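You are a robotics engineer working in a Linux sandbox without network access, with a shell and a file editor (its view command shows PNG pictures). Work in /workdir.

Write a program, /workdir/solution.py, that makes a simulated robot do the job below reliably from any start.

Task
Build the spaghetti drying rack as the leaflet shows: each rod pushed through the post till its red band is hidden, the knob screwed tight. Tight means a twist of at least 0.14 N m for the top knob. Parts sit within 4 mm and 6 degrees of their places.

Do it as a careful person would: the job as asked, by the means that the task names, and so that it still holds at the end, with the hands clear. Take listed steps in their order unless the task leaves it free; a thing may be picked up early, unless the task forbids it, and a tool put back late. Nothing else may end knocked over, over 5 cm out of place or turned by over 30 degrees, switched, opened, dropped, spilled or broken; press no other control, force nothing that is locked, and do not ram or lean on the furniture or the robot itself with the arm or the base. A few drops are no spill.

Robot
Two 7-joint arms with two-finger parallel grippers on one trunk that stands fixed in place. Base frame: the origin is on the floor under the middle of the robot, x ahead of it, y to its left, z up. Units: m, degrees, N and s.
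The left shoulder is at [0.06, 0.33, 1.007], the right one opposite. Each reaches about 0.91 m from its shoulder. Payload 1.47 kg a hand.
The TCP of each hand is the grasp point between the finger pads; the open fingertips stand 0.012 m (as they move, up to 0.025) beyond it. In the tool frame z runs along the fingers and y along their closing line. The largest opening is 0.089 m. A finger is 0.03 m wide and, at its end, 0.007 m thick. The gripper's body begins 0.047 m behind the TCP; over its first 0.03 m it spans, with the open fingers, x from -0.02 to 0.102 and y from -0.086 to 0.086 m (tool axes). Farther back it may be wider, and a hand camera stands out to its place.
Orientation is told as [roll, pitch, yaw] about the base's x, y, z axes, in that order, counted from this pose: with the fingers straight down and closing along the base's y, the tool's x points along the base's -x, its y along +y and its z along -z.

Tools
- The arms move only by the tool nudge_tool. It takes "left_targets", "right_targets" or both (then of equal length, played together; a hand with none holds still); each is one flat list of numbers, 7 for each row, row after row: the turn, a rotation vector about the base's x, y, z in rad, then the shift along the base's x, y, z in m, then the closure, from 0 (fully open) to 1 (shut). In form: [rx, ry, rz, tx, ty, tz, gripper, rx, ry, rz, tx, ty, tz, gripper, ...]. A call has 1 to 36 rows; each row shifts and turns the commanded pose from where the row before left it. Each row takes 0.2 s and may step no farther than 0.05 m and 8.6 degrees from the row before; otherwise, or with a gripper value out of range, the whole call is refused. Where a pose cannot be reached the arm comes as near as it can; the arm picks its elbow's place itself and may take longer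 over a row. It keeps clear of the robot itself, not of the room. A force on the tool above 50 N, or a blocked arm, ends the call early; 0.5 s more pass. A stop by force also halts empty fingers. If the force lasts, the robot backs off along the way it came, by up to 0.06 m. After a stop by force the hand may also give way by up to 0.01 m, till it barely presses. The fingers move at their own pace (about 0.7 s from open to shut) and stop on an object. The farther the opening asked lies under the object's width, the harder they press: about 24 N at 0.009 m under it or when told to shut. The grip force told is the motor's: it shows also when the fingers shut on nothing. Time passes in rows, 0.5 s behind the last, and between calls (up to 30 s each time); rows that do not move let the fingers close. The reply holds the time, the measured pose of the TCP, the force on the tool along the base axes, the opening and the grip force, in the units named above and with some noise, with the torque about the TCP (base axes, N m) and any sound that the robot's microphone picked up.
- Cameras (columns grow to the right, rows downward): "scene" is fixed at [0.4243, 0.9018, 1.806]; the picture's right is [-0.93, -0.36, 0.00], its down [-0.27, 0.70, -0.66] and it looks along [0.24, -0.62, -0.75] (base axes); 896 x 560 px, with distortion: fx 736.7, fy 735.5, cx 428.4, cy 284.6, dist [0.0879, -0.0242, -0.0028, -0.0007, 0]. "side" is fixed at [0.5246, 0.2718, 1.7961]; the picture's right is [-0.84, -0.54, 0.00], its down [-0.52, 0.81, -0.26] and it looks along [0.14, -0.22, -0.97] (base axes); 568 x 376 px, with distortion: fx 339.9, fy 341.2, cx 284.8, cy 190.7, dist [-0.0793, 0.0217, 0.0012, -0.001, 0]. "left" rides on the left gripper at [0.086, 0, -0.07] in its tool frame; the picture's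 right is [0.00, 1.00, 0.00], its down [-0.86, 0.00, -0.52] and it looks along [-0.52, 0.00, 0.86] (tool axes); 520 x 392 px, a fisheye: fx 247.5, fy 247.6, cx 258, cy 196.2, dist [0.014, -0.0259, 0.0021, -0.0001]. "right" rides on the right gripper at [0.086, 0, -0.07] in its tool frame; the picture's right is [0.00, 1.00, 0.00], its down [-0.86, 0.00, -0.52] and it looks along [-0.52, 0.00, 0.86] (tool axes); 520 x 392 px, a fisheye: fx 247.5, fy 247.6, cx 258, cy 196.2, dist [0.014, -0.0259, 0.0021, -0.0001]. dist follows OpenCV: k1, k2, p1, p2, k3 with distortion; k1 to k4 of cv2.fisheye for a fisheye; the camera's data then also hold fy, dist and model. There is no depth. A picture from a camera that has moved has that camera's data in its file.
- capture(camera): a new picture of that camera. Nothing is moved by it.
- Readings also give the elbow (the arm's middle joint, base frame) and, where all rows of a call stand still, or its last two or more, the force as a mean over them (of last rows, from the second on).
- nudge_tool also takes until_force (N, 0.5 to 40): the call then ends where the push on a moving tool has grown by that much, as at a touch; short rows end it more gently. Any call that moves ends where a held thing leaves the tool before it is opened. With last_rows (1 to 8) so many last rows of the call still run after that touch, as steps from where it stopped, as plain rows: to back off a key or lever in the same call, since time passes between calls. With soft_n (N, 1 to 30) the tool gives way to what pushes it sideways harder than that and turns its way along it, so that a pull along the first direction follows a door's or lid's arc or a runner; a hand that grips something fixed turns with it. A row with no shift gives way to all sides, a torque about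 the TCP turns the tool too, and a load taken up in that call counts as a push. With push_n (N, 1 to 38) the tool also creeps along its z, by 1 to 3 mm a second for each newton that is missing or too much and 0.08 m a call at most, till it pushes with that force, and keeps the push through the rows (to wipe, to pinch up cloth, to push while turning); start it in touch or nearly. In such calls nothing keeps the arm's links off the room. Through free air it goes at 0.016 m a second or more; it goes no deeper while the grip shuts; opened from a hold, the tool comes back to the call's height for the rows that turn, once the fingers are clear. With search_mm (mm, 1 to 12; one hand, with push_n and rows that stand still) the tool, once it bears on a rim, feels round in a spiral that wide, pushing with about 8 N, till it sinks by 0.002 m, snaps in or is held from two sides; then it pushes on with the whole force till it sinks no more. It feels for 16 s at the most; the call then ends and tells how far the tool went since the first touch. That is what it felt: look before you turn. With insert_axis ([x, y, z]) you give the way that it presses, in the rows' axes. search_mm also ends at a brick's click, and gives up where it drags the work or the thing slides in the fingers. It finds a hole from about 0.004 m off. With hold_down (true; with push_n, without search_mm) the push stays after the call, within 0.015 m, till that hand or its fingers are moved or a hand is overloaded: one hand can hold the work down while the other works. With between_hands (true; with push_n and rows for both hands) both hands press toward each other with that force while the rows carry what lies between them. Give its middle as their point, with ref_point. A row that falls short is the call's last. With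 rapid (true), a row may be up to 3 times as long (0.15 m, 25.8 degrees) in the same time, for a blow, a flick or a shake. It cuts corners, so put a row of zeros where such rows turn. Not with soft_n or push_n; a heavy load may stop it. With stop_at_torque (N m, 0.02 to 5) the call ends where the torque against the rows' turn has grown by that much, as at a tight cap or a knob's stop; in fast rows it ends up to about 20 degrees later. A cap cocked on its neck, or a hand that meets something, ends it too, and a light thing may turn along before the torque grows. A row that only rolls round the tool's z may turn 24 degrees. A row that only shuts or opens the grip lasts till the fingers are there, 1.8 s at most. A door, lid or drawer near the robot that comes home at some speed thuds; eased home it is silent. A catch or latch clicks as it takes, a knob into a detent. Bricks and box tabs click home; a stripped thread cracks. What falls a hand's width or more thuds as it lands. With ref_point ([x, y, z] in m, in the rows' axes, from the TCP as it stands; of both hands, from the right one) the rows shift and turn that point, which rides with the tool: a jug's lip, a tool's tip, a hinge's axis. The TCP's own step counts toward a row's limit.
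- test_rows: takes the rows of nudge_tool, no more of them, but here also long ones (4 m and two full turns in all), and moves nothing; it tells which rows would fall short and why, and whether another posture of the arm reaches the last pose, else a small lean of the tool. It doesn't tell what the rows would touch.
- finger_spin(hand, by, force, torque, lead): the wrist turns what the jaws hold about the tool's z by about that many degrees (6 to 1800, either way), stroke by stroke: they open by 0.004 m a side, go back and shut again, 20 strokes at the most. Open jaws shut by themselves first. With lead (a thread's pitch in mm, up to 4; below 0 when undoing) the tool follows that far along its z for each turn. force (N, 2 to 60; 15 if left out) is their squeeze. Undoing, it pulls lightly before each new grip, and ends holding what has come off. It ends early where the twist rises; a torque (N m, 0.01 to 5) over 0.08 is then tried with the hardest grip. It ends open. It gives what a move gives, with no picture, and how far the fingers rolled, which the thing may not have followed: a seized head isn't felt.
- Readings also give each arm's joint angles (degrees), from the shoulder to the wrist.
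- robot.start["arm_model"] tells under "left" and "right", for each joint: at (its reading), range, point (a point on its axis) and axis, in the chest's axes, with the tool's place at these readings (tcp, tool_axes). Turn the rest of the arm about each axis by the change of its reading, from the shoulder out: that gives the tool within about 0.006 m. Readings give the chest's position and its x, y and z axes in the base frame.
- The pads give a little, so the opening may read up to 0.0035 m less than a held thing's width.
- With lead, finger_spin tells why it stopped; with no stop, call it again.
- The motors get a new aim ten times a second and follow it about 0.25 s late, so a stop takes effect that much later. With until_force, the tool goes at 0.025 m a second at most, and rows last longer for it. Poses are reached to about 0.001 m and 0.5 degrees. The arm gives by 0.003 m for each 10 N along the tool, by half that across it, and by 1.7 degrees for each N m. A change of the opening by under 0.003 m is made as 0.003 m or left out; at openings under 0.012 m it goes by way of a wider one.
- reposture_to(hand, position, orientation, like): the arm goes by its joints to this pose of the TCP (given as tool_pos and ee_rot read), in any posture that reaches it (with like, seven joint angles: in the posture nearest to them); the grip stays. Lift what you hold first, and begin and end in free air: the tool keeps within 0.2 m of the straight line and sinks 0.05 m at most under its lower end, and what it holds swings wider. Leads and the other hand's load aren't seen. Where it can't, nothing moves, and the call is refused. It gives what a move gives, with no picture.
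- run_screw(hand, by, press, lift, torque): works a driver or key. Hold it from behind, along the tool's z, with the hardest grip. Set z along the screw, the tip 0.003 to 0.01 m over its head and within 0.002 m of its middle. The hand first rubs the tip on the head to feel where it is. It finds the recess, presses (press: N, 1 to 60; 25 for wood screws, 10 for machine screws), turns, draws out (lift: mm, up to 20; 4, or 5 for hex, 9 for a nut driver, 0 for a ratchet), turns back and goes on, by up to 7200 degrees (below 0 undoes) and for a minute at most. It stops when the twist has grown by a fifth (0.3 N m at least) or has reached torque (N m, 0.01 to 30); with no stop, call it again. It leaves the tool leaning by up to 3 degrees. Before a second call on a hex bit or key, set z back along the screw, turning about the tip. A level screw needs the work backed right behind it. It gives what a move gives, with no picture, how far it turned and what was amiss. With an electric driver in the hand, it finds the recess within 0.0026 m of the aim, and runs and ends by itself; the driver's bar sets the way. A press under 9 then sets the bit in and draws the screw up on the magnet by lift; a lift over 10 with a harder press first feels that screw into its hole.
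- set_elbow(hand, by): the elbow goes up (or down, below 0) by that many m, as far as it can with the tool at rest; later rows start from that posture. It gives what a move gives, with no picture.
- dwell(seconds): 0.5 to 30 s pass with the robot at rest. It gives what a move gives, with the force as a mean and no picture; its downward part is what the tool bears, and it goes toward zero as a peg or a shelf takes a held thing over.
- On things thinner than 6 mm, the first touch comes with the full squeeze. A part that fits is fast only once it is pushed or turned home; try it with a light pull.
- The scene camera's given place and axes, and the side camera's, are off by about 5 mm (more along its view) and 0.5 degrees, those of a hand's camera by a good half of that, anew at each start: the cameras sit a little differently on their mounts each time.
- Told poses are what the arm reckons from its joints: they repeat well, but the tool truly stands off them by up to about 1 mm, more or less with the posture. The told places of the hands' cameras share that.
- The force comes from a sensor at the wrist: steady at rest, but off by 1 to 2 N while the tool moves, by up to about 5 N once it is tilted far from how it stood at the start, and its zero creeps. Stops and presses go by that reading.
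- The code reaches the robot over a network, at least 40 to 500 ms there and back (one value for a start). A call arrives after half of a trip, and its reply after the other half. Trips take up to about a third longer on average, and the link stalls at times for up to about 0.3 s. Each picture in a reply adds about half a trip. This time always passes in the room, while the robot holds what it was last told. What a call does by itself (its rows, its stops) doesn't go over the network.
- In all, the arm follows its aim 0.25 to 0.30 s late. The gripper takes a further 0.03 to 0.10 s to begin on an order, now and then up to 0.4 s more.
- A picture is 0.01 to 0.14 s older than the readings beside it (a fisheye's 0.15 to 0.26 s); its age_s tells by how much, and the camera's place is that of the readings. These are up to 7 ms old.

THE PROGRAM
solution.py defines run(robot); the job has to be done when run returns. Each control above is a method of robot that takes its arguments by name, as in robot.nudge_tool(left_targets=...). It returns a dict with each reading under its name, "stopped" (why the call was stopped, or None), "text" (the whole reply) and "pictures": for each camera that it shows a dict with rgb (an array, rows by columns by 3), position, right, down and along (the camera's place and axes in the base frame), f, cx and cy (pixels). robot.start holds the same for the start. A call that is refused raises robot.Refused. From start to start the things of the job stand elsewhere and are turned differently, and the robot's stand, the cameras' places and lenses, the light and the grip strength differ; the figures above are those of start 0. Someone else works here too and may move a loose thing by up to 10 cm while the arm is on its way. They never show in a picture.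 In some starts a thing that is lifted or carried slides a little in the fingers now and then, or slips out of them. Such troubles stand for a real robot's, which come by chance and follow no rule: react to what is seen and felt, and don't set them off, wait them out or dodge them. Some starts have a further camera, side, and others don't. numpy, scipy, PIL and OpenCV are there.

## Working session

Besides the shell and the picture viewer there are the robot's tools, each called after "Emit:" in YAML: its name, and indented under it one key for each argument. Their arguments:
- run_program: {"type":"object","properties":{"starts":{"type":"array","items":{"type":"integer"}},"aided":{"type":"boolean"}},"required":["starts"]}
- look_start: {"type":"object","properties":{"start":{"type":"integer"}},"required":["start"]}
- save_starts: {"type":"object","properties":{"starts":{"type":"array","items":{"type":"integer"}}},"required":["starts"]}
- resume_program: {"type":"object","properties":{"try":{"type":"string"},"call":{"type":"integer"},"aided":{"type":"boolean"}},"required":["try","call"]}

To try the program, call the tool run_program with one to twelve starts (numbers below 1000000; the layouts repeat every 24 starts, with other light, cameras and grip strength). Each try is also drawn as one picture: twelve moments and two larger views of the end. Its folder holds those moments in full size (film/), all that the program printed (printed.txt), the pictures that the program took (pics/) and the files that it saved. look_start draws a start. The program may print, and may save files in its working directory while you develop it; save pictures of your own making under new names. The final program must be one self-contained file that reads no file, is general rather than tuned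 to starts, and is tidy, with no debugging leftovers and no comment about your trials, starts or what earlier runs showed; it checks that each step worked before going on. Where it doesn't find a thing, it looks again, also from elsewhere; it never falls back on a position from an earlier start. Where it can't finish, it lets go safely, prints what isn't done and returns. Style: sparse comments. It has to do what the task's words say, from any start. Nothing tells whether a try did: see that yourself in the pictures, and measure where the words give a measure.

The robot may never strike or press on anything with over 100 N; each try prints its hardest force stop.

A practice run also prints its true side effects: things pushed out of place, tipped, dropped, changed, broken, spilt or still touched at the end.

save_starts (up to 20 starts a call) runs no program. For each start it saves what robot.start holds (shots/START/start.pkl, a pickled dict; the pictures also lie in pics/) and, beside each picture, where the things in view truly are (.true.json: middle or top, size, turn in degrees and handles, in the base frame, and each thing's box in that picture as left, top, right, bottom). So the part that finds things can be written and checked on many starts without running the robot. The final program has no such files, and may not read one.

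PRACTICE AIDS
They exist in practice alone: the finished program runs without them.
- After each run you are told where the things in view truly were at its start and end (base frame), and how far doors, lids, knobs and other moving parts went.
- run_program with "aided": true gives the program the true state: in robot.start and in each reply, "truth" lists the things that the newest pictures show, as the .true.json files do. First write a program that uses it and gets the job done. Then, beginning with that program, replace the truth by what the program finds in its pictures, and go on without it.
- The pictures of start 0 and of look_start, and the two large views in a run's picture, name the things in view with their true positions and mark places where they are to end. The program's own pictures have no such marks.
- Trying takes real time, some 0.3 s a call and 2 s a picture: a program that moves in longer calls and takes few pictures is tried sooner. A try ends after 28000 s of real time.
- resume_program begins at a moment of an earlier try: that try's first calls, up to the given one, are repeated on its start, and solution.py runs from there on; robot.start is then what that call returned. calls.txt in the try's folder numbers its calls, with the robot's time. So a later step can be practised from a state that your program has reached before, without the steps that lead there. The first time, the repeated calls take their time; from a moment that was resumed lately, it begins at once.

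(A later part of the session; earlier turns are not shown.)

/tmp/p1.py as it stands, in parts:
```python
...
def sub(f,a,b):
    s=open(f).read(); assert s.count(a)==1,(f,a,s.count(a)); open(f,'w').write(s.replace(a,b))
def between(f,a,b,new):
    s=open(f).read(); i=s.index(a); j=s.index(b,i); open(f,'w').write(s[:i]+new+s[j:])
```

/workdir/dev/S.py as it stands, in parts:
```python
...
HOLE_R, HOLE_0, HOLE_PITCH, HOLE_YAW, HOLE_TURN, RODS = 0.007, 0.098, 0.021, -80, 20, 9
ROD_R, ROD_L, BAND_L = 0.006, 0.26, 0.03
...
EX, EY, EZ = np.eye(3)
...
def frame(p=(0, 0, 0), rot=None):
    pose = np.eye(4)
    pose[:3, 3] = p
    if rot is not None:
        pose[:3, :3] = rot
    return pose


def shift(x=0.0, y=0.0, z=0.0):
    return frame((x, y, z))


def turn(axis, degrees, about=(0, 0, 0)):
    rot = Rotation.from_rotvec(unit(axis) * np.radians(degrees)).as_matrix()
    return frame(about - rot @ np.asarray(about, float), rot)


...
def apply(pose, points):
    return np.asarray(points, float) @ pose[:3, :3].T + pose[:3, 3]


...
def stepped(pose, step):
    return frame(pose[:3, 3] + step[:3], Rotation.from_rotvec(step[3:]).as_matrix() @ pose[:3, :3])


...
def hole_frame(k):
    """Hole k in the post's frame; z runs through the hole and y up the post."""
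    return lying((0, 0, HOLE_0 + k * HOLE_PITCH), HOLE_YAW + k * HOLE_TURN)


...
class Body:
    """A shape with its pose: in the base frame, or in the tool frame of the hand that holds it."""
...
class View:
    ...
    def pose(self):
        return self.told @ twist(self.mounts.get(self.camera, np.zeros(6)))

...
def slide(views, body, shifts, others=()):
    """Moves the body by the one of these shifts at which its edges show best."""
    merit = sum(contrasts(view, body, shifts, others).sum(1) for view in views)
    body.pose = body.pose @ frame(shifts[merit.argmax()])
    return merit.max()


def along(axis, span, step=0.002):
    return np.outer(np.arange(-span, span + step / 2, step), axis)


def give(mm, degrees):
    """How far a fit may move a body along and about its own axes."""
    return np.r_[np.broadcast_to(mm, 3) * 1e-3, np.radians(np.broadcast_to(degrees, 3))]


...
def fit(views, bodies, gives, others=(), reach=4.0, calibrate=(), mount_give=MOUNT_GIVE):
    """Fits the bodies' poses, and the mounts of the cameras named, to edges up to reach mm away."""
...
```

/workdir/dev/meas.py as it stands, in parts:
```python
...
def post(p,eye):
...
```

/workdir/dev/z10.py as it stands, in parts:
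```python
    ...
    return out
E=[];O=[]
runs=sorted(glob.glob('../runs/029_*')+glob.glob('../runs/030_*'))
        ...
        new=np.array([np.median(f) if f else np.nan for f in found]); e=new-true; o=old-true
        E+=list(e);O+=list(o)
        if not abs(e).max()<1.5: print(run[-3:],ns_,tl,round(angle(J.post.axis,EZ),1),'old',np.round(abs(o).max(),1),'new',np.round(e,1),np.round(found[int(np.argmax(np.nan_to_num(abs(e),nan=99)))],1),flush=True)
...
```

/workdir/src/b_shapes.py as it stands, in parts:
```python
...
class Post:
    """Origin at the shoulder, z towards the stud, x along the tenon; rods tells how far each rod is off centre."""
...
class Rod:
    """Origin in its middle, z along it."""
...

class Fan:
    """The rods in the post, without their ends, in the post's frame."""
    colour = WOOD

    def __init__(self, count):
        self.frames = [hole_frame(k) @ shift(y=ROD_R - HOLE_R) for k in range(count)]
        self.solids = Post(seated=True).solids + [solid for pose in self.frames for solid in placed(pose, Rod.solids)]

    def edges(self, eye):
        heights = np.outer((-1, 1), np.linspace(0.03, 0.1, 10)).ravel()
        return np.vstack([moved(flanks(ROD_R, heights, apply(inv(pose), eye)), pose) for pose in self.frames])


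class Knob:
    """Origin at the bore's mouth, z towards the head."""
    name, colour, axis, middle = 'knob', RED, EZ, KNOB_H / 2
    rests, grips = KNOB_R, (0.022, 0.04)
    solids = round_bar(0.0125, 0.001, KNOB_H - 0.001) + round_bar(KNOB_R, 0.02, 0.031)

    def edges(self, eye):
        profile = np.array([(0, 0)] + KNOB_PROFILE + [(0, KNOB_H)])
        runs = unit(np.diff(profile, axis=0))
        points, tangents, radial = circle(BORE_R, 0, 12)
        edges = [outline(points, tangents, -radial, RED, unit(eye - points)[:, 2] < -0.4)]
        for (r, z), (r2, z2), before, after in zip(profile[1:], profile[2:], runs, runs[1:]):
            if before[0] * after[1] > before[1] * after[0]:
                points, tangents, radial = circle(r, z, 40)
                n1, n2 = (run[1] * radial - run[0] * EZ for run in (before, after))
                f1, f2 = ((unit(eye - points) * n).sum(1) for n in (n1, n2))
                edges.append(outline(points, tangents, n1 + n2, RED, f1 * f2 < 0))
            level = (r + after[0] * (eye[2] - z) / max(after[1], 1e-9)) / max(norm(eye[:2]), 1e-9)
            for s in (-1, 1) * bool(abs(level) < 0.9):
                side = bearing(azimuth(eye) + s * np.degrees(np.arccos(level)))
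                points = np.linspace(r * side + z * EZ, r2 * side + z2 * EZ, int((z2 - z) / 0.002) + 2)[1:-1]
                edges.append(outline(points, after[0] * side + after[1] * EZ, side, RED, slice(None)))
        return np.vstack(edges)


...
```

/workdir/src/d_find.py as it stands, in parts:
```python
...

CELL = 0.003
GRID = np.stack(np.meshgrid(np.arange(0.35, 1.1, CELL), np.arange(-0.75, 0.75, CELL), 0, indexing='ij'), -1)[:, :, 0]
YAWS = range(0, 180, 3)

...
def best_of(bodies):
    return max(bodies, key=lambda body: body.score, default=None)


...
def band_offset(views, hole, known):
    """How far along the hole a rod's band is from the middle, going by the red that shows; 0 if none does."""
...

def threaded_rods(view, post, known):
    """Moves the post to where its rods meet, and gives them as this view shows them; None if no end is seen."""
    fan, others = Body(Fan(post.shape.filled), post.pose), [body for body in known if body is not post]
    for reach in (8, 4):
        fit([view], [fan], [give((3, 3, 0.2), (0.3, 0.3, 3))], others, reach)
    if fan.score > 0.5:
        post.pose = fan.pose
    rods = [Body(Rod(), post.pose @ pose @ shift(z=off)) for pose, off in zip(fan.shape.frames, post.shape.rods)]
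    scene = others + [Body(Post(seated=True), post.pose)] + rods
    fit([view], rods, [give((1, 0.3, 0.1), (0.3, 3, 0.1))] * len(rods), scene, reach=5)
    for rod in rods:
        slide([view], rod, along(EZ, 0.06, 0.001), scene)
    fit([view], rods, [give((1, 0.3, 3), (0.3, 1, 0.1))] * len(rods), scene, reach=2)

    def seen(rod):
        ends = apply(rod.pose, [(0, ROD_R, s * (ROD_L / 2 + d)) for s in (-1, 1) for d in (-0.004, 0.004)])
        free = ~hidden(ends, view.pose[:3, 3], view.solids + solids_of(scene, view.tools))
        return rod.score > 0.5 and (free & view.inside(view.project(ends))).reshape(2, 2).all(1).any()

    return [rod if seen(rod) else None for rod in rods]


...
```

View /workdir/dev/v/a.png

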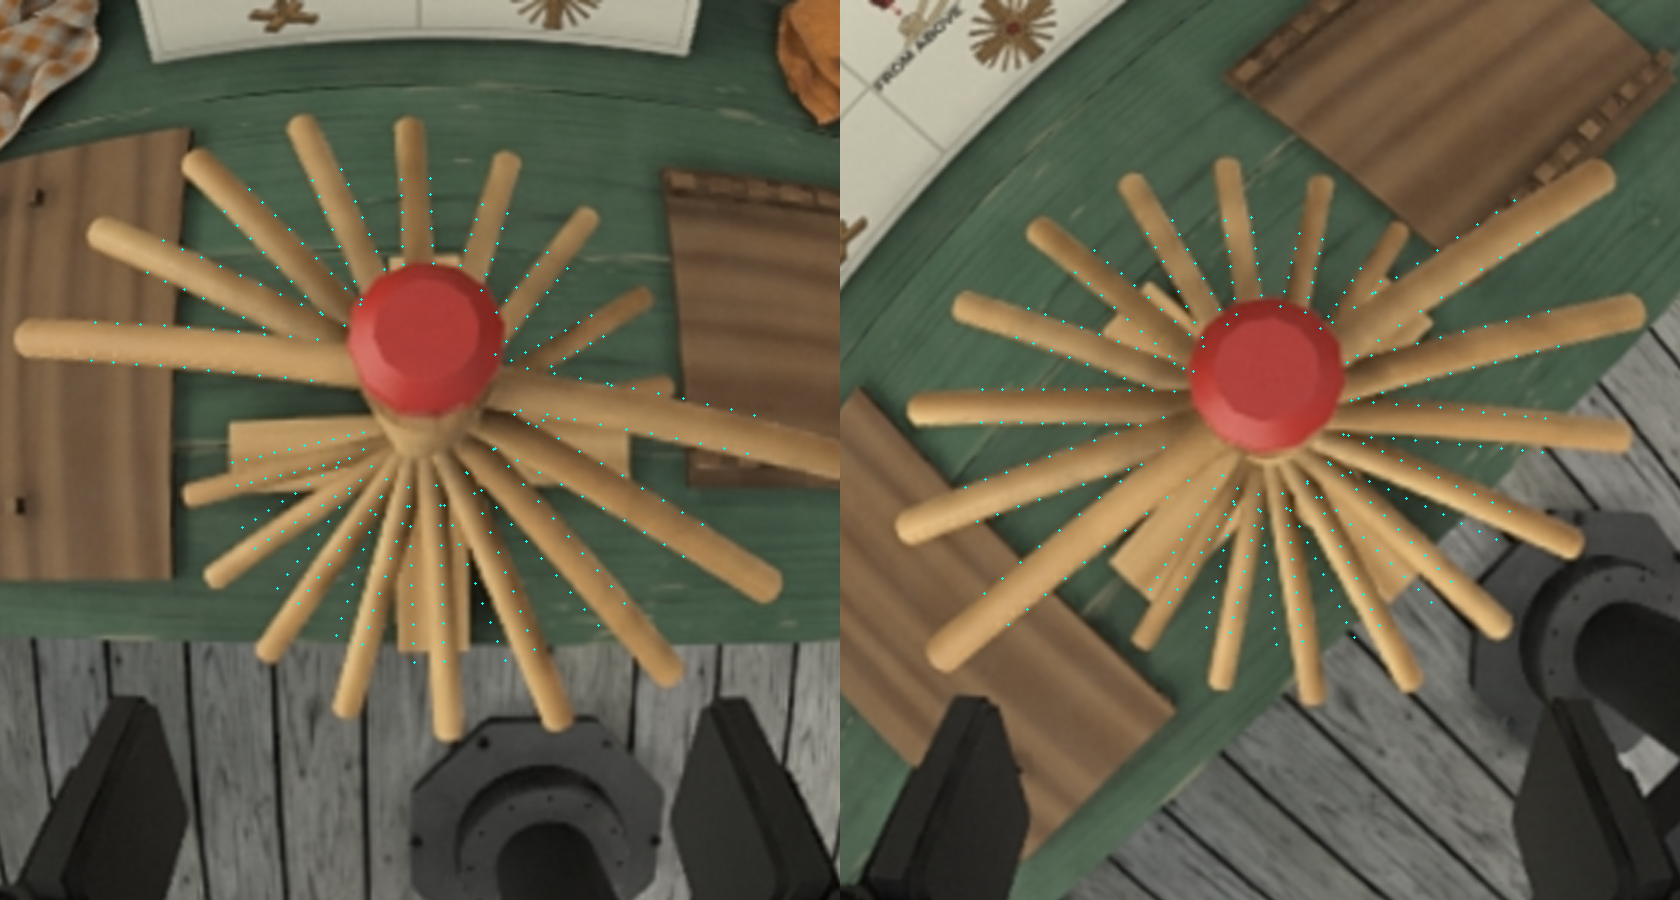

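```bash
cd /workdir && cat > /tmp/e6.py <<'EOF'
exec(open('/tmp/p1.py').read())
between('src/d_find.py','    fan, others = Body(Fan(','    if fan.score > 0.5','''    others = [body for body in known if body is not post]
    fans = [Body(Fan(post.shape.filled), post.pose @ turn(EZ, play)) for play in (0, -2.5, 2.5, -5, 5)]
    for fan in fans * 2:
        fit([view], [fan], [give((3, 3, 0.2), (0.3, 0.3, 3))], others, reach=5)
    fan = best_of(fans)
''')
EOF
python3 /tmp/e6.py && sh dev/mk.sh dev/empty.py && cd dev && (python3 z10.py 0 > /tmp/z9a.txt & python3 z10.py 4 > /tmp/z9b.txt; wait; tail -n 16 /tmp/z9a.txt; echo; tail -n 16 /tmp/z9b.txt)
```

```text
124 [159, 160, 161] 0 0.5 old 2.0 new [0.1 0.4 1.2 1.8 1.7 2.1 1.9 1.2 0.1] [0.  0.7 0.2]
127 [142, 143, 144] 0 0.3 old 1.5 new [-0.3 -0.8 -0.9 -1.4 -1.8 -1.9 -0.9 -0.7 -0.3] [-1.  -1.  -0.5]
128 [176, 177, 178] 0 0.6 old 1.7 new [-1.1 -0.7  0.5  0.9  1.7  1.4  1.6  0.8 -0.3] [2.3 1.7 0.2]
133 [167, 168, 169] 0 0.4 old 0.9 new [-1.9 -0.7 -0.7  0.9  1.1  2.2  2.9  2.8  1.9] [2.9 3.5 2.7]
139 [167, 168, 169] 0 0.8 old 38.3 new [-0.9  0.1  0.8  1.3 -0.5 -1.2 -2.3 -0.3] [3.3 3.7]
139 [264, 265, 266] 0 0.2 old 1.3 new [ 0.  -0.8 -0.4 -0.5 -1.5 -1.3 -0.6  0.3 -0. ] [-0.5 -0.6  1.3]
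140 [226, 227, 228] 0 0.3 old 1.7 new [ 1.9  0.9  0.9  0.4  0.4 -0.8 -0.  -0.3 -0.3] [1.1 0.9 0.3]
143 [155, 156, 157] 0 0.4 old 2.3 new [ 2.   0.4  1.2  0.2  1.1  1.  -0.7  0.3 -1.1] [1.3 1.  0.4]
658 nan 0 new [0.3843 1.0356 1.9313 2.8582] old [ 0.5    1.5   17.189 38.3  ]

127 [142, 143, 144] 0 0.2 old 1.5 new [ 0.4 -0.1 -0.4 -0.9 -1.7 -1.8 -0.8 -0.6 -0.3] [-1.  -0.9 -0.3]
127 [163, 164, 165] 0 0.3 old 2.3 new [ 1.7  0.2  0.1 -0.  -1.  -0.1 -0.7 -1.2 -0.1] [0.2 0.7 0.9]
128 [176, 177, 178] 0 0.9 old 1.7 new [ 0.3 -1.1 -1.2 -2.  -0.5 -1.2  0.8 -1.1 -1.7] [-0.7 -1.6 -1.8]
129 [158, 159, 160] 0 0.9 old 1.3 new [-1.5  0.3  0.4  2.   2.5  2.1  2.   1.5  1. ] [2.5 2.7 2.5]
133 [167, 168, 169] 0 0.2 old 0.9 new [-1.4 -0.4 -0.4  2.2  1.3  2.5  2.9  1.9  2.2] [2.9 3.9 2.7]
134 [150, 151, 152] 0 0.9 old 1.1 new [-0.3  0.7  1.4  1.8  1.7  1.3  1.1 -0.   0.9] [0.2 0.9 0.5]
136 [246, 247, 248] 0 0.4 old 0.8 new [-0.4 -1.1 -1.5 -1.6 -0.5 -1.2 -1.  -0.3 -0.3] [0.3 0.6 0.3]
136 [252, 253, 254] 0 0.5 old 1.7 new [-0.7 -1.6 -1.9 -1.9 -1.3 -1.8 -0.8 -1.5 -0.4] [-1.3 -1.1 -1. ]
139 [167, 168, 169] 0 0.9 old 38.3 new [-1.  -0.1  0.7  1.3 -0.3 -1.2 -2.3 -0.3] [3.4 3.6]
139 [194, 195, 196] 0 0.8 old 35.2 new [-2.3 -1.7 -1.5 -1.4 -0.9 -0.2 -0.2 -1.3  0.7] [-1.3 -1.4 -1.3]
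139 [222, 223, 224] 0 0.4 old 2.1 new [ 0.6  1.   1.1  0.6  0.  -0.   0.1 -2.6 -0.4] [17.7 17.6 17.6]
139 [264, 265, 266] 0 0.8 old 1.3 new [-1.4 -2.3 -2.  -1.7 -2.3 -1.9 -0.8 -0.  -0.1] [-1.5 -1.3  0.6]
140 [226, 227, 228] 0 0.6 old 1.7 new [ 0.9  1.1  1.7  2.   2.2  1.1  1.5  0.9 -0.3] [2.2 2.4 1.8]
141 [156, 157, 158] 0 0.5 old 1.0 new [ 1.4  1.5  0.5  0.8  0.  -0.4 -0.1 -0.4  0. ] [-1.4 -0.5 -0.7]
143 [155, 156, 157] 0 0.4 old 2.3 new [ 1.7  0.4  1.6  0.6  0.7  0.3 -0.6  0.  -1.7] [-1.7 -2.1 -1.7]
658 nan 0 new [0.4846 1.3363 2.2776 2.9492] old [ 0.5    1.5   17.189 38.3  ]
```

```bash
cd /workdir && cp src/d_find.py /tmp/d_find_fan.py && cp src/b_shapes.py /tmp/b_shapes_fan.py && cat > /tmp/e7.py <<'EOF'
exec(open('/tmp/p1.py').read())
between('src/b_shapes.py','class Fan:','class Knob:','')
between('src/d_find.py','def threaded_rods(','    for rod in rods:\n        slide','''def threaded_rods(view, post, known):
    """Moves the post to where its rods meet, and gives them as this view shows them; None if no end is seen."""
    rods = [Body(Rod(), post.pose @ hole_frame(k) @ shift(y=ROD_R - HOLE_R, z=off))
            for k, off in enumerate(post.shape.rods)]
    scene = [body for body in known if body is not post] + [Body(Post(seated=True), post.pose)] + rods
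    for reach in (8, 4):
        fit([view], rods, [give((2, 0.3, 0.1), (0.3, 3, 0.1))] * len(rods), scene, reach)
        holes = [post.pose @ hole_frame(k) for k in range(len(rods))]
        aside = np.array([apply(inv(hole), rod.at)[0] for hole, rod in zip(holes, rods)])
        slopes = np.array([(*hole[:2, 0], *np.cross(hole[:3, 3] - post.at, hole[:3, 0])[:2]) for hole in holes])
        weights = np.array([rod.score ** 2 / 0.0007 ** 2 for rod in rods])
        x, y, rx, ry = np.linalg.solve(slopes.T * weights @ slopes + np.diag(give(3, TILT)[[0, 1, 3, 4]] ** -2),
                                       slopes.T * weights @ aside)
        post.pose = stepped(post.pose, np.array([x, y, 0, rx, ry, 0]))
        for k, rod in enumerate(rods):
            hole = post.pose @ hole_frame(k)
            rod.pose = frame(apply(hole, (0, ROD_R - HOLE_R, 0)) + rod.axis * post.shape.rods[k], rod.pose[:3, :3])
''')
sub('src/d_find.py','CELL = 0.003\n','CELL = 0.003\nimport os; TILT=float(os.environ.get("TILT",0.3))\n')
EOF
python3 /tmp/e7.py && sh dev/mk.sh dev/empty.py && cd dev && (python3 z10.py 0 > /tmp/z9a.txt & python3 z10.py 4 > /tmp/z9b.txt; wait; tail -n 12 /tmp/z9a.txt; echo; tail -n 12 /tmp/z9b.txt)
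```

```text
136 [226, 227, 228] 0 0.2 old 3.9 new [-0.4 -0.4 -0.4  0.2  1.1  0.1 -1.6 -1.6 -1.5] [ 0.1 -1.6 -1.9]
139 [167, 168, 169] 0 0.4 old 38.3 new [-0.6  0.1 -0.7 -0.1 -1.2 -0.9 -1.6  0.3] [3.8 4.5]
139 [222, 223, 224] 0 0.1 old 2.1 new [-0.5 -0.   0.   0.1 -0.3 -0.2  0.1 -2.4 -0.5] [19.6 17.6 17.8]
143 [155, 156, 157] 0 0.1 old 2.3 new [ 1.5  0.2  0.7 -0.   1.   0.5 -0.2  0.4 -1.6] [-1.6  0.1 -1.6]
658 nan 0 new [0.3006 0.8621 1.432  2.3808] old [ 0.5    1.5   17.189 38.3  ]

129 [123, 124, 125] 0 0.5 old 0.9 new [ 1.7  1.1  0.3  0.3 -0.4 -0.  -0.2  0.1 -0.3] [1.7 1.6 1.8]
134 [131, 132, 133] 0 0.6 old 1.2 new [-1.8 -1.5 -0.9 -0.2  0.   0.2  1.   0.9  0.4] [-1.8 -1.9 -1.3]
135 [178, 179, 180] 0 0.6 old 2.0 new [-1.5 -1.6 -1.5 -0.8 -0.2  0.5  0.3  0.1 -0.5] [-1.6 -1.3 -2.3]
136 [199, 200, 201] 0 0.6 old 1.0 new [-1.7 -1.6 -1.5 -0.9 -0.8  0.1 -0.6 -0.1 -1.3] [-1.8 -1.6 -1.7]
136 [226, 227, 228] 0 0.7 old 3.9 new [-1.9 -1.9 -1.8 -1.8  0.7 -0.1 -1.7 -0.3 -1.6] [2.  3.2 2.2]
136 [236, 237, 238] 0 0.4 old 3.0 new [-0.5 -0.1 -0.1  0.1  0.1  0.8  0.   0.4 -1.7] [1.3 1.5 1.3]
136 [252, 253, 254] 0 0.5 old 1.7 new [-1.4 -1.9 -1.8 -1.4 -0.6 -1.2 -0.3 -0.6 -0.6] [-2.  -1.8 -1.9]
139 [138, 139, 140] 0 0.3 old 36.2 new [ 0.7  0.7  0.3  0.7  0.3  0.2  0.7 -1.9] [37.5 39.4 -6.1]
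139 [167, 168, 169] 0 0.5 old 38.3 new [-0.8  0.  -0.9 -0.1 -1.2 -1.  -1.9  0.1] [3.4 4.4]
139 [222, 223, 224] 0 0.2 old 2.1 new [-0.9 -0.2 -0.1  0.  -0.3 -0.2  0.1 -2.  -0.4] [18.7 18.2 17.9]
142 [149, 150, 151] 0 0.6 old 2.2 new [ 1.6  1.2  1.1  1.5  0.3  0.8 -0.6 -0.3 -1.1] [1.9 1.6 1. ]
658 nan 0 new [0.3882 1.132  1.8569 2.2007] old [ 0.5    1.5   17.189 38.3  ]
```

```bash
cd /workdir/dev && (PLUMB=1 TILT=0.01 python3 z10.py 0 > /tmp/z9a.txt & PLUMB=1 TILT=0.01 python3 z10.py 4 > /tmp/z9b.txt; wait; tail -n 12 /tmp/z9a.txt; echo; tail -n 12 /tmp/z9b.txt)
```

```text
136 [226, 227, 228] 0 0.0 old 3.9 new [-0.2 -0.3 -0.5 -0.9  0.6 -0.2 -1.7 -1.7 -1.3] [-0.2 -1.8 -1.7]
136 [240, 241, 242] 0 0.0 old 1.9 new [ 0.3 -0.  -0.1 -0.1  0.5 -0.2 -1.7  0.5 -0.1] [3.5 1.9 1.6]
139 [138, 139, 140] 0 0.1 old 36.2 new [ 0.3  0.4  0.2  0.5  0.3  0.2  0.5 -2.3] [37.1 38.9 -6.1]
139 [167, 168, 169] 0 0.4 old 38.3 new [-0.3  0.3 -0.5 -0.1 -1.1 -1.1 -1.6  0.2] [3.8 4.5]
139 [222, 223, 224] 0 0.0 old 2.1 new [-0.2  0.1  0.2  0.2 -0.3 -0.2  0.1 -2.5 -0.5] [19.7 17.7 17.7]
143 [155, 156, 157] 0 0.1 old 2.3 new [ 1.1  0.   0.8 -0.2  0.9  0.6 -0.2  0.3 -1.6] [-1.7  0.2 -1.6]
658 nan 0 new [0.316  0.8527 1.5267 2.5215] old [ 0.5    1.5   17.189 38.3  ]

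132 [142, 143, 144] 0 0.5 old 1.0 new [ 1.6  0.7  0.9  0.5 -0.1  0.3 -0.2  0.9  0. ] [1.6 1.6 1.7]
132 [367, 368, 369] 0 0.8 old 1.3 new [ 1.6  1.6  1.2  1.   0.1  0.7 -0.9 -0.  -0.3] [0.7 0.9 0.8]
133 [167, 168, 169] 0 0.6 old 0.9 new [ 1.8  1.5  0.8  1.3  0.3  1.1  0.9  0.7 -0.7] [1.8 1.9 1.4]
134 [131, 132, 133] 0 0.3 old 1.2 new [-1.3 -1.7 -1.6 -1.  -0.8 -0.5  0.8  1.2  0.5] [-2.2 -2.4 -1.1]
135 [133, 134, 135] 0 0.1 old 0.5 new [ 1.2  1.6  0.8  0.5  0.4  1.   0.2 -0.2 -0.1] [ 0.3  0.2 -0.5]
136 [226, 227, 228] 0 0.0 old 3.9 new [-0.2 -0.2 -0.5 -1.   0.6 -0.2 -1.8 -1.7 -1.3] [-0.2 -1.8 -1.8]
136 [240, 241, 242] 0 0.0 old 1.9 new [ 0.3 -0.  -0.1 -0.1  0.5 -0.3 -1.6  0.5 -0.1] [3.2 2.  1.6]
139 [138, 139, 140] 0 0.6 old 36.2 new [ 1.8  1.7  0.9  1.   0.6  0.4  1.  -1.8] [37.6 40.  -6.3]
139 [167, 168, 169] 0 0.2 old 38.3 new [-0.1  0.3 -0.6 -0.1 -1.  -0.7 -1.  -9.5] [ 1.9 39.1 28.8]
139 [222, 223, 224] 0 0.3 old 2.1 new [ 0.8  0.9  0.8  0.5 -0.  -0.2  0.2 -2.4 -0.4] [17.8 17.8 17.6]
143 [155, 156, 157] 0 0.4 old 2.3 new [ 2.   0.8  1.4  0.5  1.3  0.7 -0.2  0.5 -1.7] [1.5 1.  0.9]
658 nan 0 new [0.4463 1.2304 2.1086 9.5158] old [ 0.5    1.5   17.189 38.3  ]
```

```bash
cd /workdir && cat > /tmp/e8.py <<'EOF'
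exec(open('/tmp/p1.py').read())
sub('src/d_find.py','import os; TILT=float(os.environ.get("TILT",0.3))\n','')
between('src/d_find.py','def threaded_rods(','    def seen(rod):','''def centre_post(post, rods):
    """Moves the post to where the lines of its rods meet."""
    holes = [post.pose @ hole_frame(k) for k in range(len(rods))]
    aside = [apply(inv(hole), rod.at)[0] for hole, rod in zip(holes, rods)]
    slopes = np.array([np.r_[hole[:3, 0], np.cross(hole[:3, 3] - post.at, hole[:3, 0])] for hole in holes])
    weighted = slopes.T * [(rod.score / 0.0007) ** 2 for rod in rods]
    prior = np.diag(give((3, 3, 0.01), (0.3, 0.3, 0.01)) ** -2)
    post.pose = stepped(post.pose, np.linalg.solve(weighted @ slopes + prior, weighted @ aside))


def threaded_rods(view, post, known):
    """The rods in the post as this view shows them; None for one of which no end is seen."""
    def bed(k):
        return post.pose @ hole_frame(k) @ shift(y=ROD_R - HOLE_R)

    rods = [Body(Rod(), bed(k) @ shift(z=off)) for k, off in enumerate(post.shape.rods)]
    scene = [body for body in known if body is not post] + [Body(Post(seated=True), post.pose)] + rods
    for reach in (8, 4):
        fit([view], rods, [give((2, 0.3, 0.1), (0.3, 3, 0.1))] * len(rods), scene, reach)
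        centre_post(post, rods)
        for k, (rod, off) in enumerate(zip(rods, post.shape.rods)):
            rod.pose = frame(bed(k)[:3, 3], rod.pose[:3, :3]) @ shift(z=off)
    for rod, off in zip(rods, post.shape.rods):
        hole = rod.pose @ shift(z=-off)
        band = band_offset([view], hole, [body for body in scene if body is not rod])
        rod.pose = hole @ shift(z=band or off)
        slide([view], rod, along(EZ, 0.012 if band else 0.06, 0.001), scene)
    fit([view], rods, [give((1, 0.3, 3), (0.3, 1, 0.1))] * len(rods), scene, reach=2)

''')
EOF
python3 /tmp/e8.py && sh dev/mk.sh dev/empty.py && cd dev && sed -i 's/^E=\[\];O=\[\]/S.band_offset=S._bo; ALL=[]\nE=[];O=[]/; s/        E+=list(e);O+=list(o)/        E+=list(e);O+=list(o); [print("   outlier",run[-3:],ns_,k,np.round(f,1),true[k]) for k,f in enumerate(found) if f and abs(np.array(f)-true[k]).max()>4]/' z10.py && (python3 z10.py 0 > /tmp/z9a.txt & python3 z10.py 4 > /tmp/z9b.txt; wait; tail -n 22 /tmp/z9a.txt; echo; grep "outlier\|nan" /tmp/z9b.txt)
```

```text
   outlier 142 [153, 154, 155] 8 [  1.6  -0.2 -10.8] 1.0
142 [153, 154, 155] 0 0.3 old 1.5 new [  0.7   9.3  -0.3  -0.2 -25.    0.2 -20.9  -1.   -1.2] [-47.4 -24.    0.9]
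   outlier 143 [155, 156, 157] 1 [ -0.2 -47.2  -0.6] -0.8
   outlier 143 [155, 156, 157] 2 [-42.1 -43.8  -0.8] -1.4
   outlier 143 [155, 156, 157] 3 [-52.4 -35.8 -20.8] -0.3
   outlier 143 [155, 156, 157] 4 [-47.4 -26.7 -25.2] -1.0
   outlier 143 [155, 156, 157] 5 [-34.1  -1.4 -26.3] 0.0
   outlier 143 [155, 156, 157] 6 [-26.4  -1.5 -23.1] 0.0
   outlier 143 [155, 156, 157] 7 [ -0.2  -0.5 -17.7] -0.9
   outlier 143 [155, 156, 157] 8 [ -1.6   0.1 -11. ] 0.0
143 [155, 156, 157] 0 0.1 old 2.3 new [  1.7   0.2 -40.7 -35.5 -25.7 -26.3 -23.1   0.4  -1.6] [-42.1 -43.8  -0.8]
   outlier 143 [159, 160, 161] 0 [ 0.1  0.2 35.3] -1.0
   outlier 143 [159, 160, 161] 1 [ -0.5 -46.4  -1.1] -0.8
   outlier 143 [159, 160, 161] 2 [-30.  -43.7  -0.7] -1.4
   outlier 143 [159, 160, 161] 3 [-50.3 -36.2 -20.3] -0.3
   outlier 143 [159, 160, 161] 4 [-47.9 -25.9 -25.5] -1.0
   outlier 143 [159, 160, 161] 5 [-36.4 -16.8 -26.5] 0.0
   outlier 143 [159, 160, 161] 6 [-26.5  -1.4 -23.5] 0.0
   outlier 143 [159, 160, 161] 7 [ -0.1  -0.4 -18.4] -0.9
   outlier 143 [159, 160, 161] 8 [  2.9   9.8 -11.8] 2.0
143 [159, 160, 161] 0 0.1 old 1.8 new [  1.2  -0.3 -28.6 -35.9 -24.9 -26.5 -23.5   0.5   0.9] [-50.3 -36.2 -20.3]
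658 nan 0 new [ 0.4097 25.8775 37.3564 49.9178] old [ 0.5    1.5   17.189 38.3  ]

   outlier 120 [188, 189, 190] 1 [  0.   47.6 -16.9] 0.8
   outlier 120 [188, 189, 190] 2 [43.3  0.1  0.4] 0.6
   outlier 120 [188, 189, 190] 3 [51.9 33.6 21.9] 1.2
   outlier 120 [188, 189, 190] 4 [45.2 -0.7 25.5] -1.1
   outlier 120 [188, 189, 190] 5 [32.5  1.2 25.7] 0.9
   outlier 120 [188, 189, 190] 6 [23.   0.7 22. ] 0.7
   outlier 120 [188, 189, 190] 7 [ 0.   0.6 16.4] 0.0
   outlier 121 [164, 165, 166] 1 [  1.1  44.7 -20.6] 0.9
   outlier 121 [164, 165, 166] 2 [ 1.8 31.   1.4] 1.4
   outlier 121 [164, 165, 166] 3 [46.1 33.8 18.8] 0.0
   outlier 121 [164, 165, 166] 4 [44.4 -0.2  0.2] 0.0
   outlier 121 [164, 165, 166] 5 [35.4  0.1 24. ] 0.0
   outlier 121 [164, 165, 166] 6 [21.9  0.  21.8] -0.6
   outlier 121 [164, 165, 166] 7 [-0.   0.1 16.6] 0.0
   outlier 122 [155, 156, 157] 0 [-0.9 -1.  31.5] 0.0
   outlier 122 [155, 156, 157] 1 [ -1.2 -47.2   6. ] 0.0
   outlier 122 [155, 156, 157] 2 [-36.9 -44.   -1.2] 0.0
   outlier 122 [155, 156, 157] 3 [-49.9 -35.2 -22.2] 0.0
   outlier 122 [155, 156, 157] 4 [-47.1  -0.1 -27. ] 0.0
   outlier 122 [155, 156, 157] 5 [-34.   -0.7 -26.4] -0.4
   outlier 122 [155, 156, 157] 6 [ -1.6  -1.4 -23.3] -2.1
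   outlier 122 [155, 156, 157] 7 [ -0.9  -0.8 -17.5] -1.8
   outlier 123 [170, 171, 172] 0 [  0.4   0.6 -28.4] 0.0
   outlier 123 [170, 171, 172] 1 [ 0.9 51.7  0.4] 0.0
   outlier 123 [170, 171, 172] 2 [ 2.  46.1  1.8] 1.4
   outlier 123 [170, 171, 172] 3 [36.2 24.5] 0.0
   outlier 123 [170, 171, 172] 4 [49.6 24.2] 0.0
   outlier 123 [170, 171, 172] 5 [35.7 -0.  29.1] 0.0
   outlier 123 [170, 171, 172] 6 [23.9  0.9 25.6] 1.4
   outlier 123 [170, 171, 172] 7 [-0.3  0.2 19.5] 0.0
   outlier 124 [159, 160, 161] 1 [ -0.2 -45.3  20.3] 0.0
   outlier 124 [159, 160, 161] 2 [-32.2 -41.6  -0.4] 0.0
   outlier 124 [159, 160, 161] 3 [-49.6 -33.8  -1. ] -1.3
   outlier 124 [159, 160, 161] 4 [-45.6 -23.1 -23.4] 0.0
   outlier 124 [159, 160, 161] 5 [-35.2  -1.4 -24.7] -1.9
   outlier 124 [159, 160, 161] 6 [-23.6  -0.2 -22.7] -0.7
   outlier 124 [159, 160, 161] 7 [ -0.   -0.1 -17.6] 0.0
   outlier 125 [188, 189, 190] 0 [-1.7 -1.5 28.5] 0.0
   outlier 125 [188, 189, 190] 1 [ -2.2 -49.1  17.3] 0.0
   outlier 125 [188, 189, 190] 2 [-43.4 -17. ] 2.2
   outlier 125 [188, 189, 190] 3 [-51.7 -33.3 -22.8] 0.9
   outlier 125 [188, 189, 190] 4 [-46.5  -0.6 -28. ] 0.0
   outlier 125 [188, 189, 190] 5 [-35.1  -1.2 -27.2] -0.9
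   outlier 125 [188, 189, 190] 6 [-22.9  -0.8 -23.7] 0.0
   outlier 125 [188, 189, 190] 7 [ -0.6  -0.3 -18. ] 0.0
   outlier 125 [192, 193, 194] 0 [ 0.5 29.5] 0.0
   outlier 125 [192, 193, 194] 1 [  0.3 -51.5  -0. ] 0.0
   outlier 125 [192, 193, 194] 2 [-44.7 -17.2] 2.2
   outlier 125 [192, 193, 194] 3 [-52.2 -33.3 -25. ] 0.9
   outlier 125 [192, 193, 194] 4 [-45.4 -21.9 -28.6] 0.0
   outlier 125 [192, 193, 194] 5 [-32.9  -0.7 -26.7] -0.9
   outlier 125 [192, 193, 194] 6 [ -0.4  -0.8 -22.7] 0.0
   outlier 125 [192, 193, 194] 7 [ -0.2  -0.3 -16.9] 0.0
   outlier 126 [162, 163, 164] 1 [ -0.1  46.3 -19.3] 0.0
   outlier 126 [162, 163, 164] 2 [36.9 42.1  1. ] 0.8
   outlier 126 [162, 163, 164] 3 [35.  18.4] 0.9
   outlier 126 [162, 163, 164] 4 [45.4 25.9 23.5] 0.0
   outlier 126 [162, 163, 164] 5 [34.3 -0.1 25.1] 0.0
   outlier 126 [162, 163, 164] 6 [20.6  0.8 22.4] 1.4
   outlier 126 [162, 163, 164] 7 [-0.1  0.4 16.9] 0.9
   outlier 127 [163, 164, 165] 1 [ 0.7 47.1  1.1] 0.0
   outlier 127 [163, 164, 165] 2 [40.1 39.7  1.8] 0.8
   outlier 127 [163, 164, 165] 3 [50.6 29.8 22.6] 0.0
   outlier 127 [163, 164, 165] 4 [44.8 21.7 25.4] 1.0
   outlier 127 [163, 164, 165] 5 [33.2  0.  26.7] 0.0
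   outlier 127 [163, 164, 165] 6 [22.7  0.7 23.7] 1.4
   outlier 127 [163, 164, 165] 7 [ 0.2  0.4 17.5] 1.4
   outlier 128 [176, 177, 178] 0 [  0.4   0.3 -27.8] -0.2
   outlier 128 [176, 177, 178] 3 [ 1.1 32.2  0.6] 0.4
   outlier 128 [176, 177, 178] 4 [ 1.5 21.   1.4] 0.0
   outlier 128 [176, 177, 178] 5 [32.5  1.1  1.6] 0.9
   outlier 128 [176, 177, 178] 6 [20.8  0.2 19.6] 0.0
   outlier 129 [158, 159, 160] 0 [ 0.5  0.3 27.7] 1.0
   outlier 129 [158, 159, 160] 1 [  0.2 -46.1  18.1] 0.0
   outlier 129 [158, 159, 160] 2 [-43.8 -41.3 -16.6] 1.4
   outlier 129 [158, 159, 160] 3 [-49.4 -32.4 -24.3] 0.0
   outlier 129 [158, 159, 160] 4 [-45.    0.4 -26.7] 0.0
   outlier 129 [158, 159, 160] 5 [-32.7  -0.2 -25.9] 0.0
   outlier 129 [158, 159, 160] 6 [-23.7  -0.4 -22.7] -0.7
   outlier 129 [158, 159, 160] 7 [ -0.1  -0.3 -16.9] 0.0
   outlier 130 [144, 145, 146] 1 [ -0.5  43.2 -17. ] -1.4
   outlier 130 [144, 145, 146] 2 [37.7 39.7  0.2] 0.0
   outlier 130 [144, 145, 146] 3 [46.5 31.8 20.4] -1.0
   outlier 130 [144, 145, 146] 4 [44.5 25.3 25.1] -1.0
   outlier 130 [144, 145, 146] 5 [34.7  0.5 24.8] 0.0
   outlier 130 [144, 145, 146] 6 [23.7  0.8 22.4] 0.7
   outlier 130 [144, 145, 146] 7 [-0.2 -0.1 17. ] -0.9
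   outlier 131 [144, 145, 146] 0 [  0.   -0.4 -25.1] 0.0
   outlier 131 [144, 145, 146] 1 [-0.5 48.3 -0.4] 0.0
   outlier 131 [144, 145, 146] 2 [42.6  7. ] 2.2
   outlier 131 [144, 145, 146] 3 [51.8 33.  26.2] 0.9
   outlier 131 [144, 145, 146] 4 [46.7  0.5 28.7] 1.0
   outlier 131 [144, 145, 146] 5 [32.3 -0.3 27.5] 0.0
   outlier 131 [144, 145, 146] 6 [20.8  0.5 22.6] 0.8
   outlier 131 [144, 145, 146] 7 [-0.7  0.  16.8] 0.0
   outlier 132 [363, 364, 365] 1 [  0.1  34.9 -21.9] -0.8
   outlier 132 [363, 364, 365] 3 [ 0.8 32.4  0.7] 0.0
   outlier 132 [363, 364, 365] 4 [42.5  0.1  0.1] 0.0
   outlier 132 [363, 364, 365] 5 [33.7 18.1 23.2] 0.0
   outlier 132 [363, 364, 365] 6 [22.5  0.5 20.3] 1.4
   outlier 132 [363, 364, 365] 7 [ 0.1  0.3 15.6] 0.0
   outlier 132 [363, 364, 365] 8 [1.6 2.  6.7] 2.0
   outlier 132 [367, 368, 369] 0 [  1.5   1.2 -30.6] 0.0
   outlier 132 [367, 368, 369] 1 [  1.   34.6 -20.4] -0.8
   outlier 132 [367, 368, 369] 2 [42.9  0.5  0.6] 0.0
   outlier 132 [367, 368, 369] 3 [ 1.2 32.9  0.2] 0.0
   outlier 132 [367, 368, 369] 4 [43.8 25.7 -0.1] 0.0
   outlier 132 [367, 368, 369] 5 [33.5 18.7 23.6] 0.0
   outlier 132 [367, 368, 369] 6 [23.3  0.5 20.6] 1.4
   outlier 132 [367, 368, 369] 7 [ 0.6  0.2 15.9] 0.0
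   outlier 133 [167, 168, 169] 0 [ 0.8  0.8 27. ] 0.0
   outlier 133 [167, 168, 169] 1 [  0.4 -45.5  -0.5] -0.9
   outlier 133 [167, 168, 169] 2 [-35.8 -42.2  -0.4] 0.0
   outlier 133 [167, 168, 169] 3 [-34.1 -22.7] 0.9
   outlier 133 [167, 168, 169] 4 [-45.8 -24.1 -27.2] 0.0
   outlier 133 [167, 168, 169] 5 [-33.6  -0.  -26.7] -0.9
   outlier 133 [167, 168, 169] 6 [-19.6   0.6 -23. ] 0.0
   outlier 133 [167, 168, 169] 7 [  0.1   1.4 -17.5] 0.9
   outlier 134 [150, 151, 152] 1 [ -1.3 -47.6  22. ] -0.9
   outlier 134 [150, 151, 152] 3 [ -1.6 -34.   -0.9] -1.3
   outlier 134 [150, 151, 152] 4 [-47.3 -23.3   0.4] 0.0
   outlier 134 [150, 151, 152] 5 [-36.5  -1.3  -0.7] -0.9
   outlier 134 [150, 151, 152] 6 [-23.6   0.1 -23.6] 0.0
   outlier 134 [150, 151, 152] 7 [  0.4   0.  -18.3] 0.9
   outlier 135 [178, 179, 180] 1 [ -1.6 -53.2  -2.1] 0.0
   outlier 135 [178, 179, 180] 2 [-45.9  -1.6] 0.0
   outlier 135 [178, 179, 180] 3 [-53.9 -34.2 -23.6] 0.0
   outlier 135 [178, 179, 180] 4 [-48.1  -0.1] 0.0
   outlier 135 [178, 179, 180] 5 [-36.   -1.2 -29.2] -0.9
   outlier 135 [178, 179, 180] 6 [ -1.1  -0.9 -24.8] -1.4
   outlier 135 [178, 179, 180] 7 [ -0.1  -0.8 -18.1] 0.0
   outlier 135 [182, 183, 184] 2 [-40.5 -46.5  -1.1] 0.0
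   outlier 135 [182, 183, 184] 3 [-35.6 -23.6] 0.0
   outlier 135 [182, 183, 184] 4 [-50.] 0.0
   outlier 135 [182, 183, 184] 5 [-37.4  -1.3 -29.2] -0.9
   outlier 135 [182, 183, 184] 6 [  2.2   1.3 -25.1] 1.4
   outlier 135 [182, 183, 184] 7 [  1.4  -0.5 -18.3] 0.0
   outlier 136 [218, 219, 220] 0 [ -0.1   0.4 -31.4] 0.0
   outlier 136 [218, 219, 220] 1 [  0.    0.2 -20.6] -0.8
   outlier 136 [218, 219, 220] 4 [ 0.4 21.4 -0.6] -1.0
   outlier 136 [218, 219, 220] 5 [31.3  0.9  0.4] 0.0
   outlier 136 [218, 219, 220] 6 [21.9 -0.9 19.7] 0.0
   outlier 136 [218, 219, 220] 7 [-0.5 -1.3 15. ] 0.0
   outlier 136 [218, 219, 220] 8 [-0.9  2.3  9.2] -1.0
   outlier 136 [226, 227, 228] 1 [  4.1   3.1 -24.1] 3.6
   outlier 136 [226, 227, 228] 2 [  6.4   5.3 -19. ] 5.8
   outlier 136 [226, 227, 228] 5 [28.9  0.1 -0.2] 0.0
   outlier 136 [226, 227, 228] 6 [19.9 -1.6 17.8] 0.0
   outlier 136 [226, 227, 228] 8 [-3.7 -4.7  8.8] -3.0
   outlier 136 [236, 237, 238] 0 [ -1.6  -1.5 -28.8] -1.0
   outlier 136 [236, 237, 238] 4 [-0.  20.4 -1. ] -1.0
   outlier 136 [236, 237, 238] 5 [30.6  1.6  2.5] 2.2
   outlier 136 [236, 237, 238] 6 [19.3  2.2 18.4] 3.6
   outlier 136 [236, 237, 238] 8 [1.7 1.6 7.8] 3.0
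   outlier 136 [240, 241, 242] 0 [ -1.7  -1.4 -32.6] -1.0
   outlier 136 [240, 241, 242] 4 [-0.  22.7 -0.9] -1.0
   outlier 136 [240, 241, 242] 5 [32.9 -1.9 -0.7] -0.9
   outlier 136 [240, 241, 242] 6 [19.   3.6 20.1] 3.6
   outlier 136 [240, 241, 242] 8 [1.9 1.9 8.9] 3.0
   outlier 136 [246, 247, 248] 0 [ -0.1   0.1 -31.2] -1.0
   outlier 136 [246, 247, 248] 1 [  0.2  46.4 -16.9] 0.0
   outlier 136 [246, 247, 248] 3 [ 1.5 32.6 18.3] 1.9
   outlier 136 [246, 247, 248] 4 [43.6 -0.6 -0.8] -1.0
   outlier 136 [246, 247, 248] 5 [32.6 16.4 22.3] -0.9
   outlier 136 [246, 247, 248] 6 [22.9  3.1  2.8] 3.6
   outlier 136 [246, 247, 248] 8 [ 2.5 -8.1  2.7] 3.0
   outlier 136 [252, 253, 254] 0 [ -1.7  -1.2 -32.2] -1.0
   outlier 136 [252, 253, 254] 1 [-1.4 45.  -1.2] 0.0
   outlier 136 [252, 253, 254] 3 [35.1 31.3 21.3] 1.9
   outlier 136 [252, 253, 254] 4 [42.8 -1.4 -1.3] -1.0
   outlier 136 [252, 253, 254] 5 [32.3 15.7 22.3] -0.9
   outlier 136 [252, 253, 254] 6 [21.7 -0.2 -0.3] 0.0
   outlier 136 [252, 253, 254] 8 [-0.3 -8.7 -2.6] 0.0
   outlier 137 [186, 187, 188] 1 [ -1.1 -45.4  -0.8] -1.4
   outlier 137 [186, 187, 188] 2 [-37.9 -51.8  -0.5] 0.0
   outlier 137 [186, 187, 188] 3 [-56.1 -42.4 -14.5] 0.0
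   outlier 137 [186, 187, 188] 4 [-53.9 -28.9 -27.9] 0.0
   outlier 137 [186, 187, 188] 5 [-39.4  -1.3 -31. ] -0.9
   outlier 137 [186, 187, 188] 6 [-21.6  -0.7 -27.1] -0.7
   outlier 137 [186, 187, 188] 7 [  0.7  -0.9 -21.1] 0.0
   outlier 137 [186, 187, 188] 8 [ 0.4 11.1 -1.3] -1.0
   outlier 138 [199, 200, 201] 0 [-1.7 -1.3 34.9] 0.0
   outlier 138 [199, 200, 201] 1 [ -2.5 -47.7  17.4] -1.4
   outlier 138 [199, 200, 201] 2 [-35.2 -45.5  -0.5] 0.0
   outlier 138 [199, 200, 201] 3 [-39.8 -37.4 -18.9] 0.0
   outlier 138 [199, 200, 201] 4 [-48.2 -27.9 -26.5] 0.0
   outlier 138 [199, 200, 201] 5 [-36.6  -1.2 -26.2] -0.9
   outlier 138 [199, 200, 201] 6 [-22.7   0.3 -23.8] 0.0
   outlier 138 [199, 200, 201] 7 [ -0.2  -0.7 -17.8] 0.0
   outlier 139 [167, 168, 169] 7 [39.2 39.  27.9] 38.3
   outlier 139 [264, 265, 266] 0 [ 0.2  0.4 30.7] 1.0
   outlier 139 [264, 265, 266] 2 [-33.  -45.8  -0.3] 0.0
   outlier 139 [264, 265, 266] 3 [-49.6 -36.9 -17. ] 0.0
   outlier 139 [264, 265, 266] 4 [-47.6 -25.4 -27.7] 1.0
   outlier 139 [264, 265, 266] 5 [-38.9   0.  -27.5] 0.9
   outlier 139 [264, 265, 266] 6 [-21.1   1.  -24.1] 0.0
   outlier 139 [264, 265, 266] 7 [  0.2  -0.4 -18.4] -0.9
   outlier 140 [226, 227, 228] 0 [ 1.1  0.3 24.7] -1.0
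   outlier 140 [226, 227, 228] 1 [  0.7 -53.   -0.2] -0.8
   outlier 140 [226, 227, 228] 2 [-49.4 -47.1  -3.5] -0.6
   outlier 140 [226, 227, 228] 3 [-36.6 -23. ] 0.0
   outlier 140 [226, 227, 228] 4 [-49.6 -23.7 -30.7] 0.0
   outlier 140 [226, 227, 228] 5 [-34.1  -1.5 -29.3] -0.9
   outlier 140 [226, 227, 228] 6 [-23.4  -1.3 -24.8] -1.4
   outlier 140 [226, 227, 228] 7 [  0.6  -0.3 -18.4] 0.0
   outlier 141 [156, 157, 158] 1 [ -1.4  37.5 -16. ] -2.2
   outlier 141 [156, 157, 158] 2 [33.6 44.7  0.4] 0.0
   outlier 141 [156, 157, 158] 3 [51.  35.3 17.2] -0.9
   outlier 141 [156, 157, 158] 4 [47.8 24.4 28.2] 0.0
   outlier 141 [156, 157, 158] 5 [37.   1.6 27.6] 0.4
   outlier 141 [156, 157, 158] 6 [23.4  1.3 24.2] 0.7
   outlier 141 [156, 157, 158] 7 [ 0.1  0.9 18.6] 0.9
   outlier 142 [144, 145, 146] 0 [-0.3  0.3 33.8] 0.0
   outlier 142 [144, 145, 146] 1 [ -0.5 -51.   19.1] 0.0
   outlier 142 [144, 145, 146] 2 [  0.3 -44.4   0.6] 0.8
   outlier 142 [144, 145, 146] 3 [ -0.6 -36.3  -0.1] 0.0
   outlier 142 [144, 145, 146] 4 [-47.6 -25.3   0.4] 0.0
   outlier 142 [144, 145, 146] 5 [-34.   -1.2  -1.1] -0.9
   outlier 142 [144, 145, 146] 6 [-22.5  -1.6 -23.5] -0.8
   outlier 142 [144, 145, 146] 7 [ -2.   -2.9 -18.2] -2.2
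   outlier 142 [144, 145, 146] 8 [-1.9  8.7 -1. ] -1.0
   outlier 142 [149, 150, 151] 0 [-0.3 -0.4 28.2] 0.0
   outlier 142 [149, 150, 151] 1 [ -1.1 -57.9  -0.3] 0.0
   outlier 142 [149, 150, 151] 2 [  0.1 -48.9   0.1] 0.8
   outlier 142 [149, 150, 151] 3 [ -0.1 -36.8   0.5] -0.3
   outlier 142 [149, 150, 151] 4 [-48.1 -18.6   0.8] 1.0
   outlier 142 [149, 150, 151] 5 [-34.3  -1.3  -0.4] -0.9
   outlier 142 [149, 150, 151] 6 [-19.7  -2.  -22.6] -0.8
   outlier 142 [149, 150, 151] 7 [ -1.1  -0.6 -17.3] 0.0
   outlier 142 [149, 150, 151] 8 [ -0.   -0.4 -11. ] 1.0
   outlier 142 [153, 154, 155] 0 [-0.4 -0.  33.4] 0.0
   outlier 142 [153, 154, 155] 1 [ -0.5 -54.3  18.2] 0.0
   outlier 142 [153, 154, 155] 2 [  0.4 -47.6   0.1] 0.8
   outlier 142 [153, 154, 155] 3 [ -0.7 -36.1  -0.3] -0.3
   outlier 142 [153, 154, 155] 4 [-47.5 -24.2   0.8] 1.0
   outlier 142 [153, 154, 155] 5 [-33.9  -0.8  -0.8] -0.9
   outlier 142 [153, 154, 155] 6 [-19.9   1.1 -22.6] 1.4
   outlier 142 [153, 154, 155] 7 [ -0.1  -1.  -17.6] 0.0
   outlier 142 [153, 154, 155] 8 [  0.3  -0.2 -11.3] 1.0
   outlier 143 [155, 156, 157] 1 [  0.6 -46.5   0. ] -0.8
   outlier 143 [155, 156, 157] 2 [-43.2 -43.4  -0.2] -1.4
   outlier 143 [155, 156, 157] 3 [-49.9 -35.5 -20.6] -0.3
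   outlier 143 [155, 156, 157] 4 [-47.2 -26.5 -25.1] -1.0
   outlier 143 [155, 156, 157] 5 [-33.9  -1.3 -26. ] 0.0
   outlier 143 [155, 156, 157] 6 [-26.1  -1.5 -22.8] 0.0
   outlier 143 [155, 156, 157] 7 [ -0.1  -0.5 -16.4] -0.9
   outlier 143 [159, 160, 161] 0 [ 1.1  0.1 35.2] -1.0
   outlier 143 [159, 160, 161] 1 [  0.3 -46.3  16. ] -0.8
   outlier 143 [159, 160, 161] 2 [-32.4 -43.7  -0.8] -1.4
   outlier 143 [159, 160, 161] 3 [-50.2 -36.2 -20.4] -0.3
   outlier 143 [159, 160, 161] 4 [-47.7 -25.8 -25.5] -1.0
   outlier 143 [159, 160, 161] 5 [-35.4 -16.7 -26.5] 0.0
   outlier 143 [159, 160, 161] 6 [-25.6  -1.2 -23.5] 0.0
   outlier 143 [159, 160, 161] 7 [ -0.1  -2.1 -18.4] -0.9
   outlier 143 [159, 160, 161] 8 [0.8 9.7 0.7] 2.0
658 nan 0 new [ 0.5625 25.9941 38.3046 49.9902] old [ 0.5    1.5   17.189 38.3  ]
```

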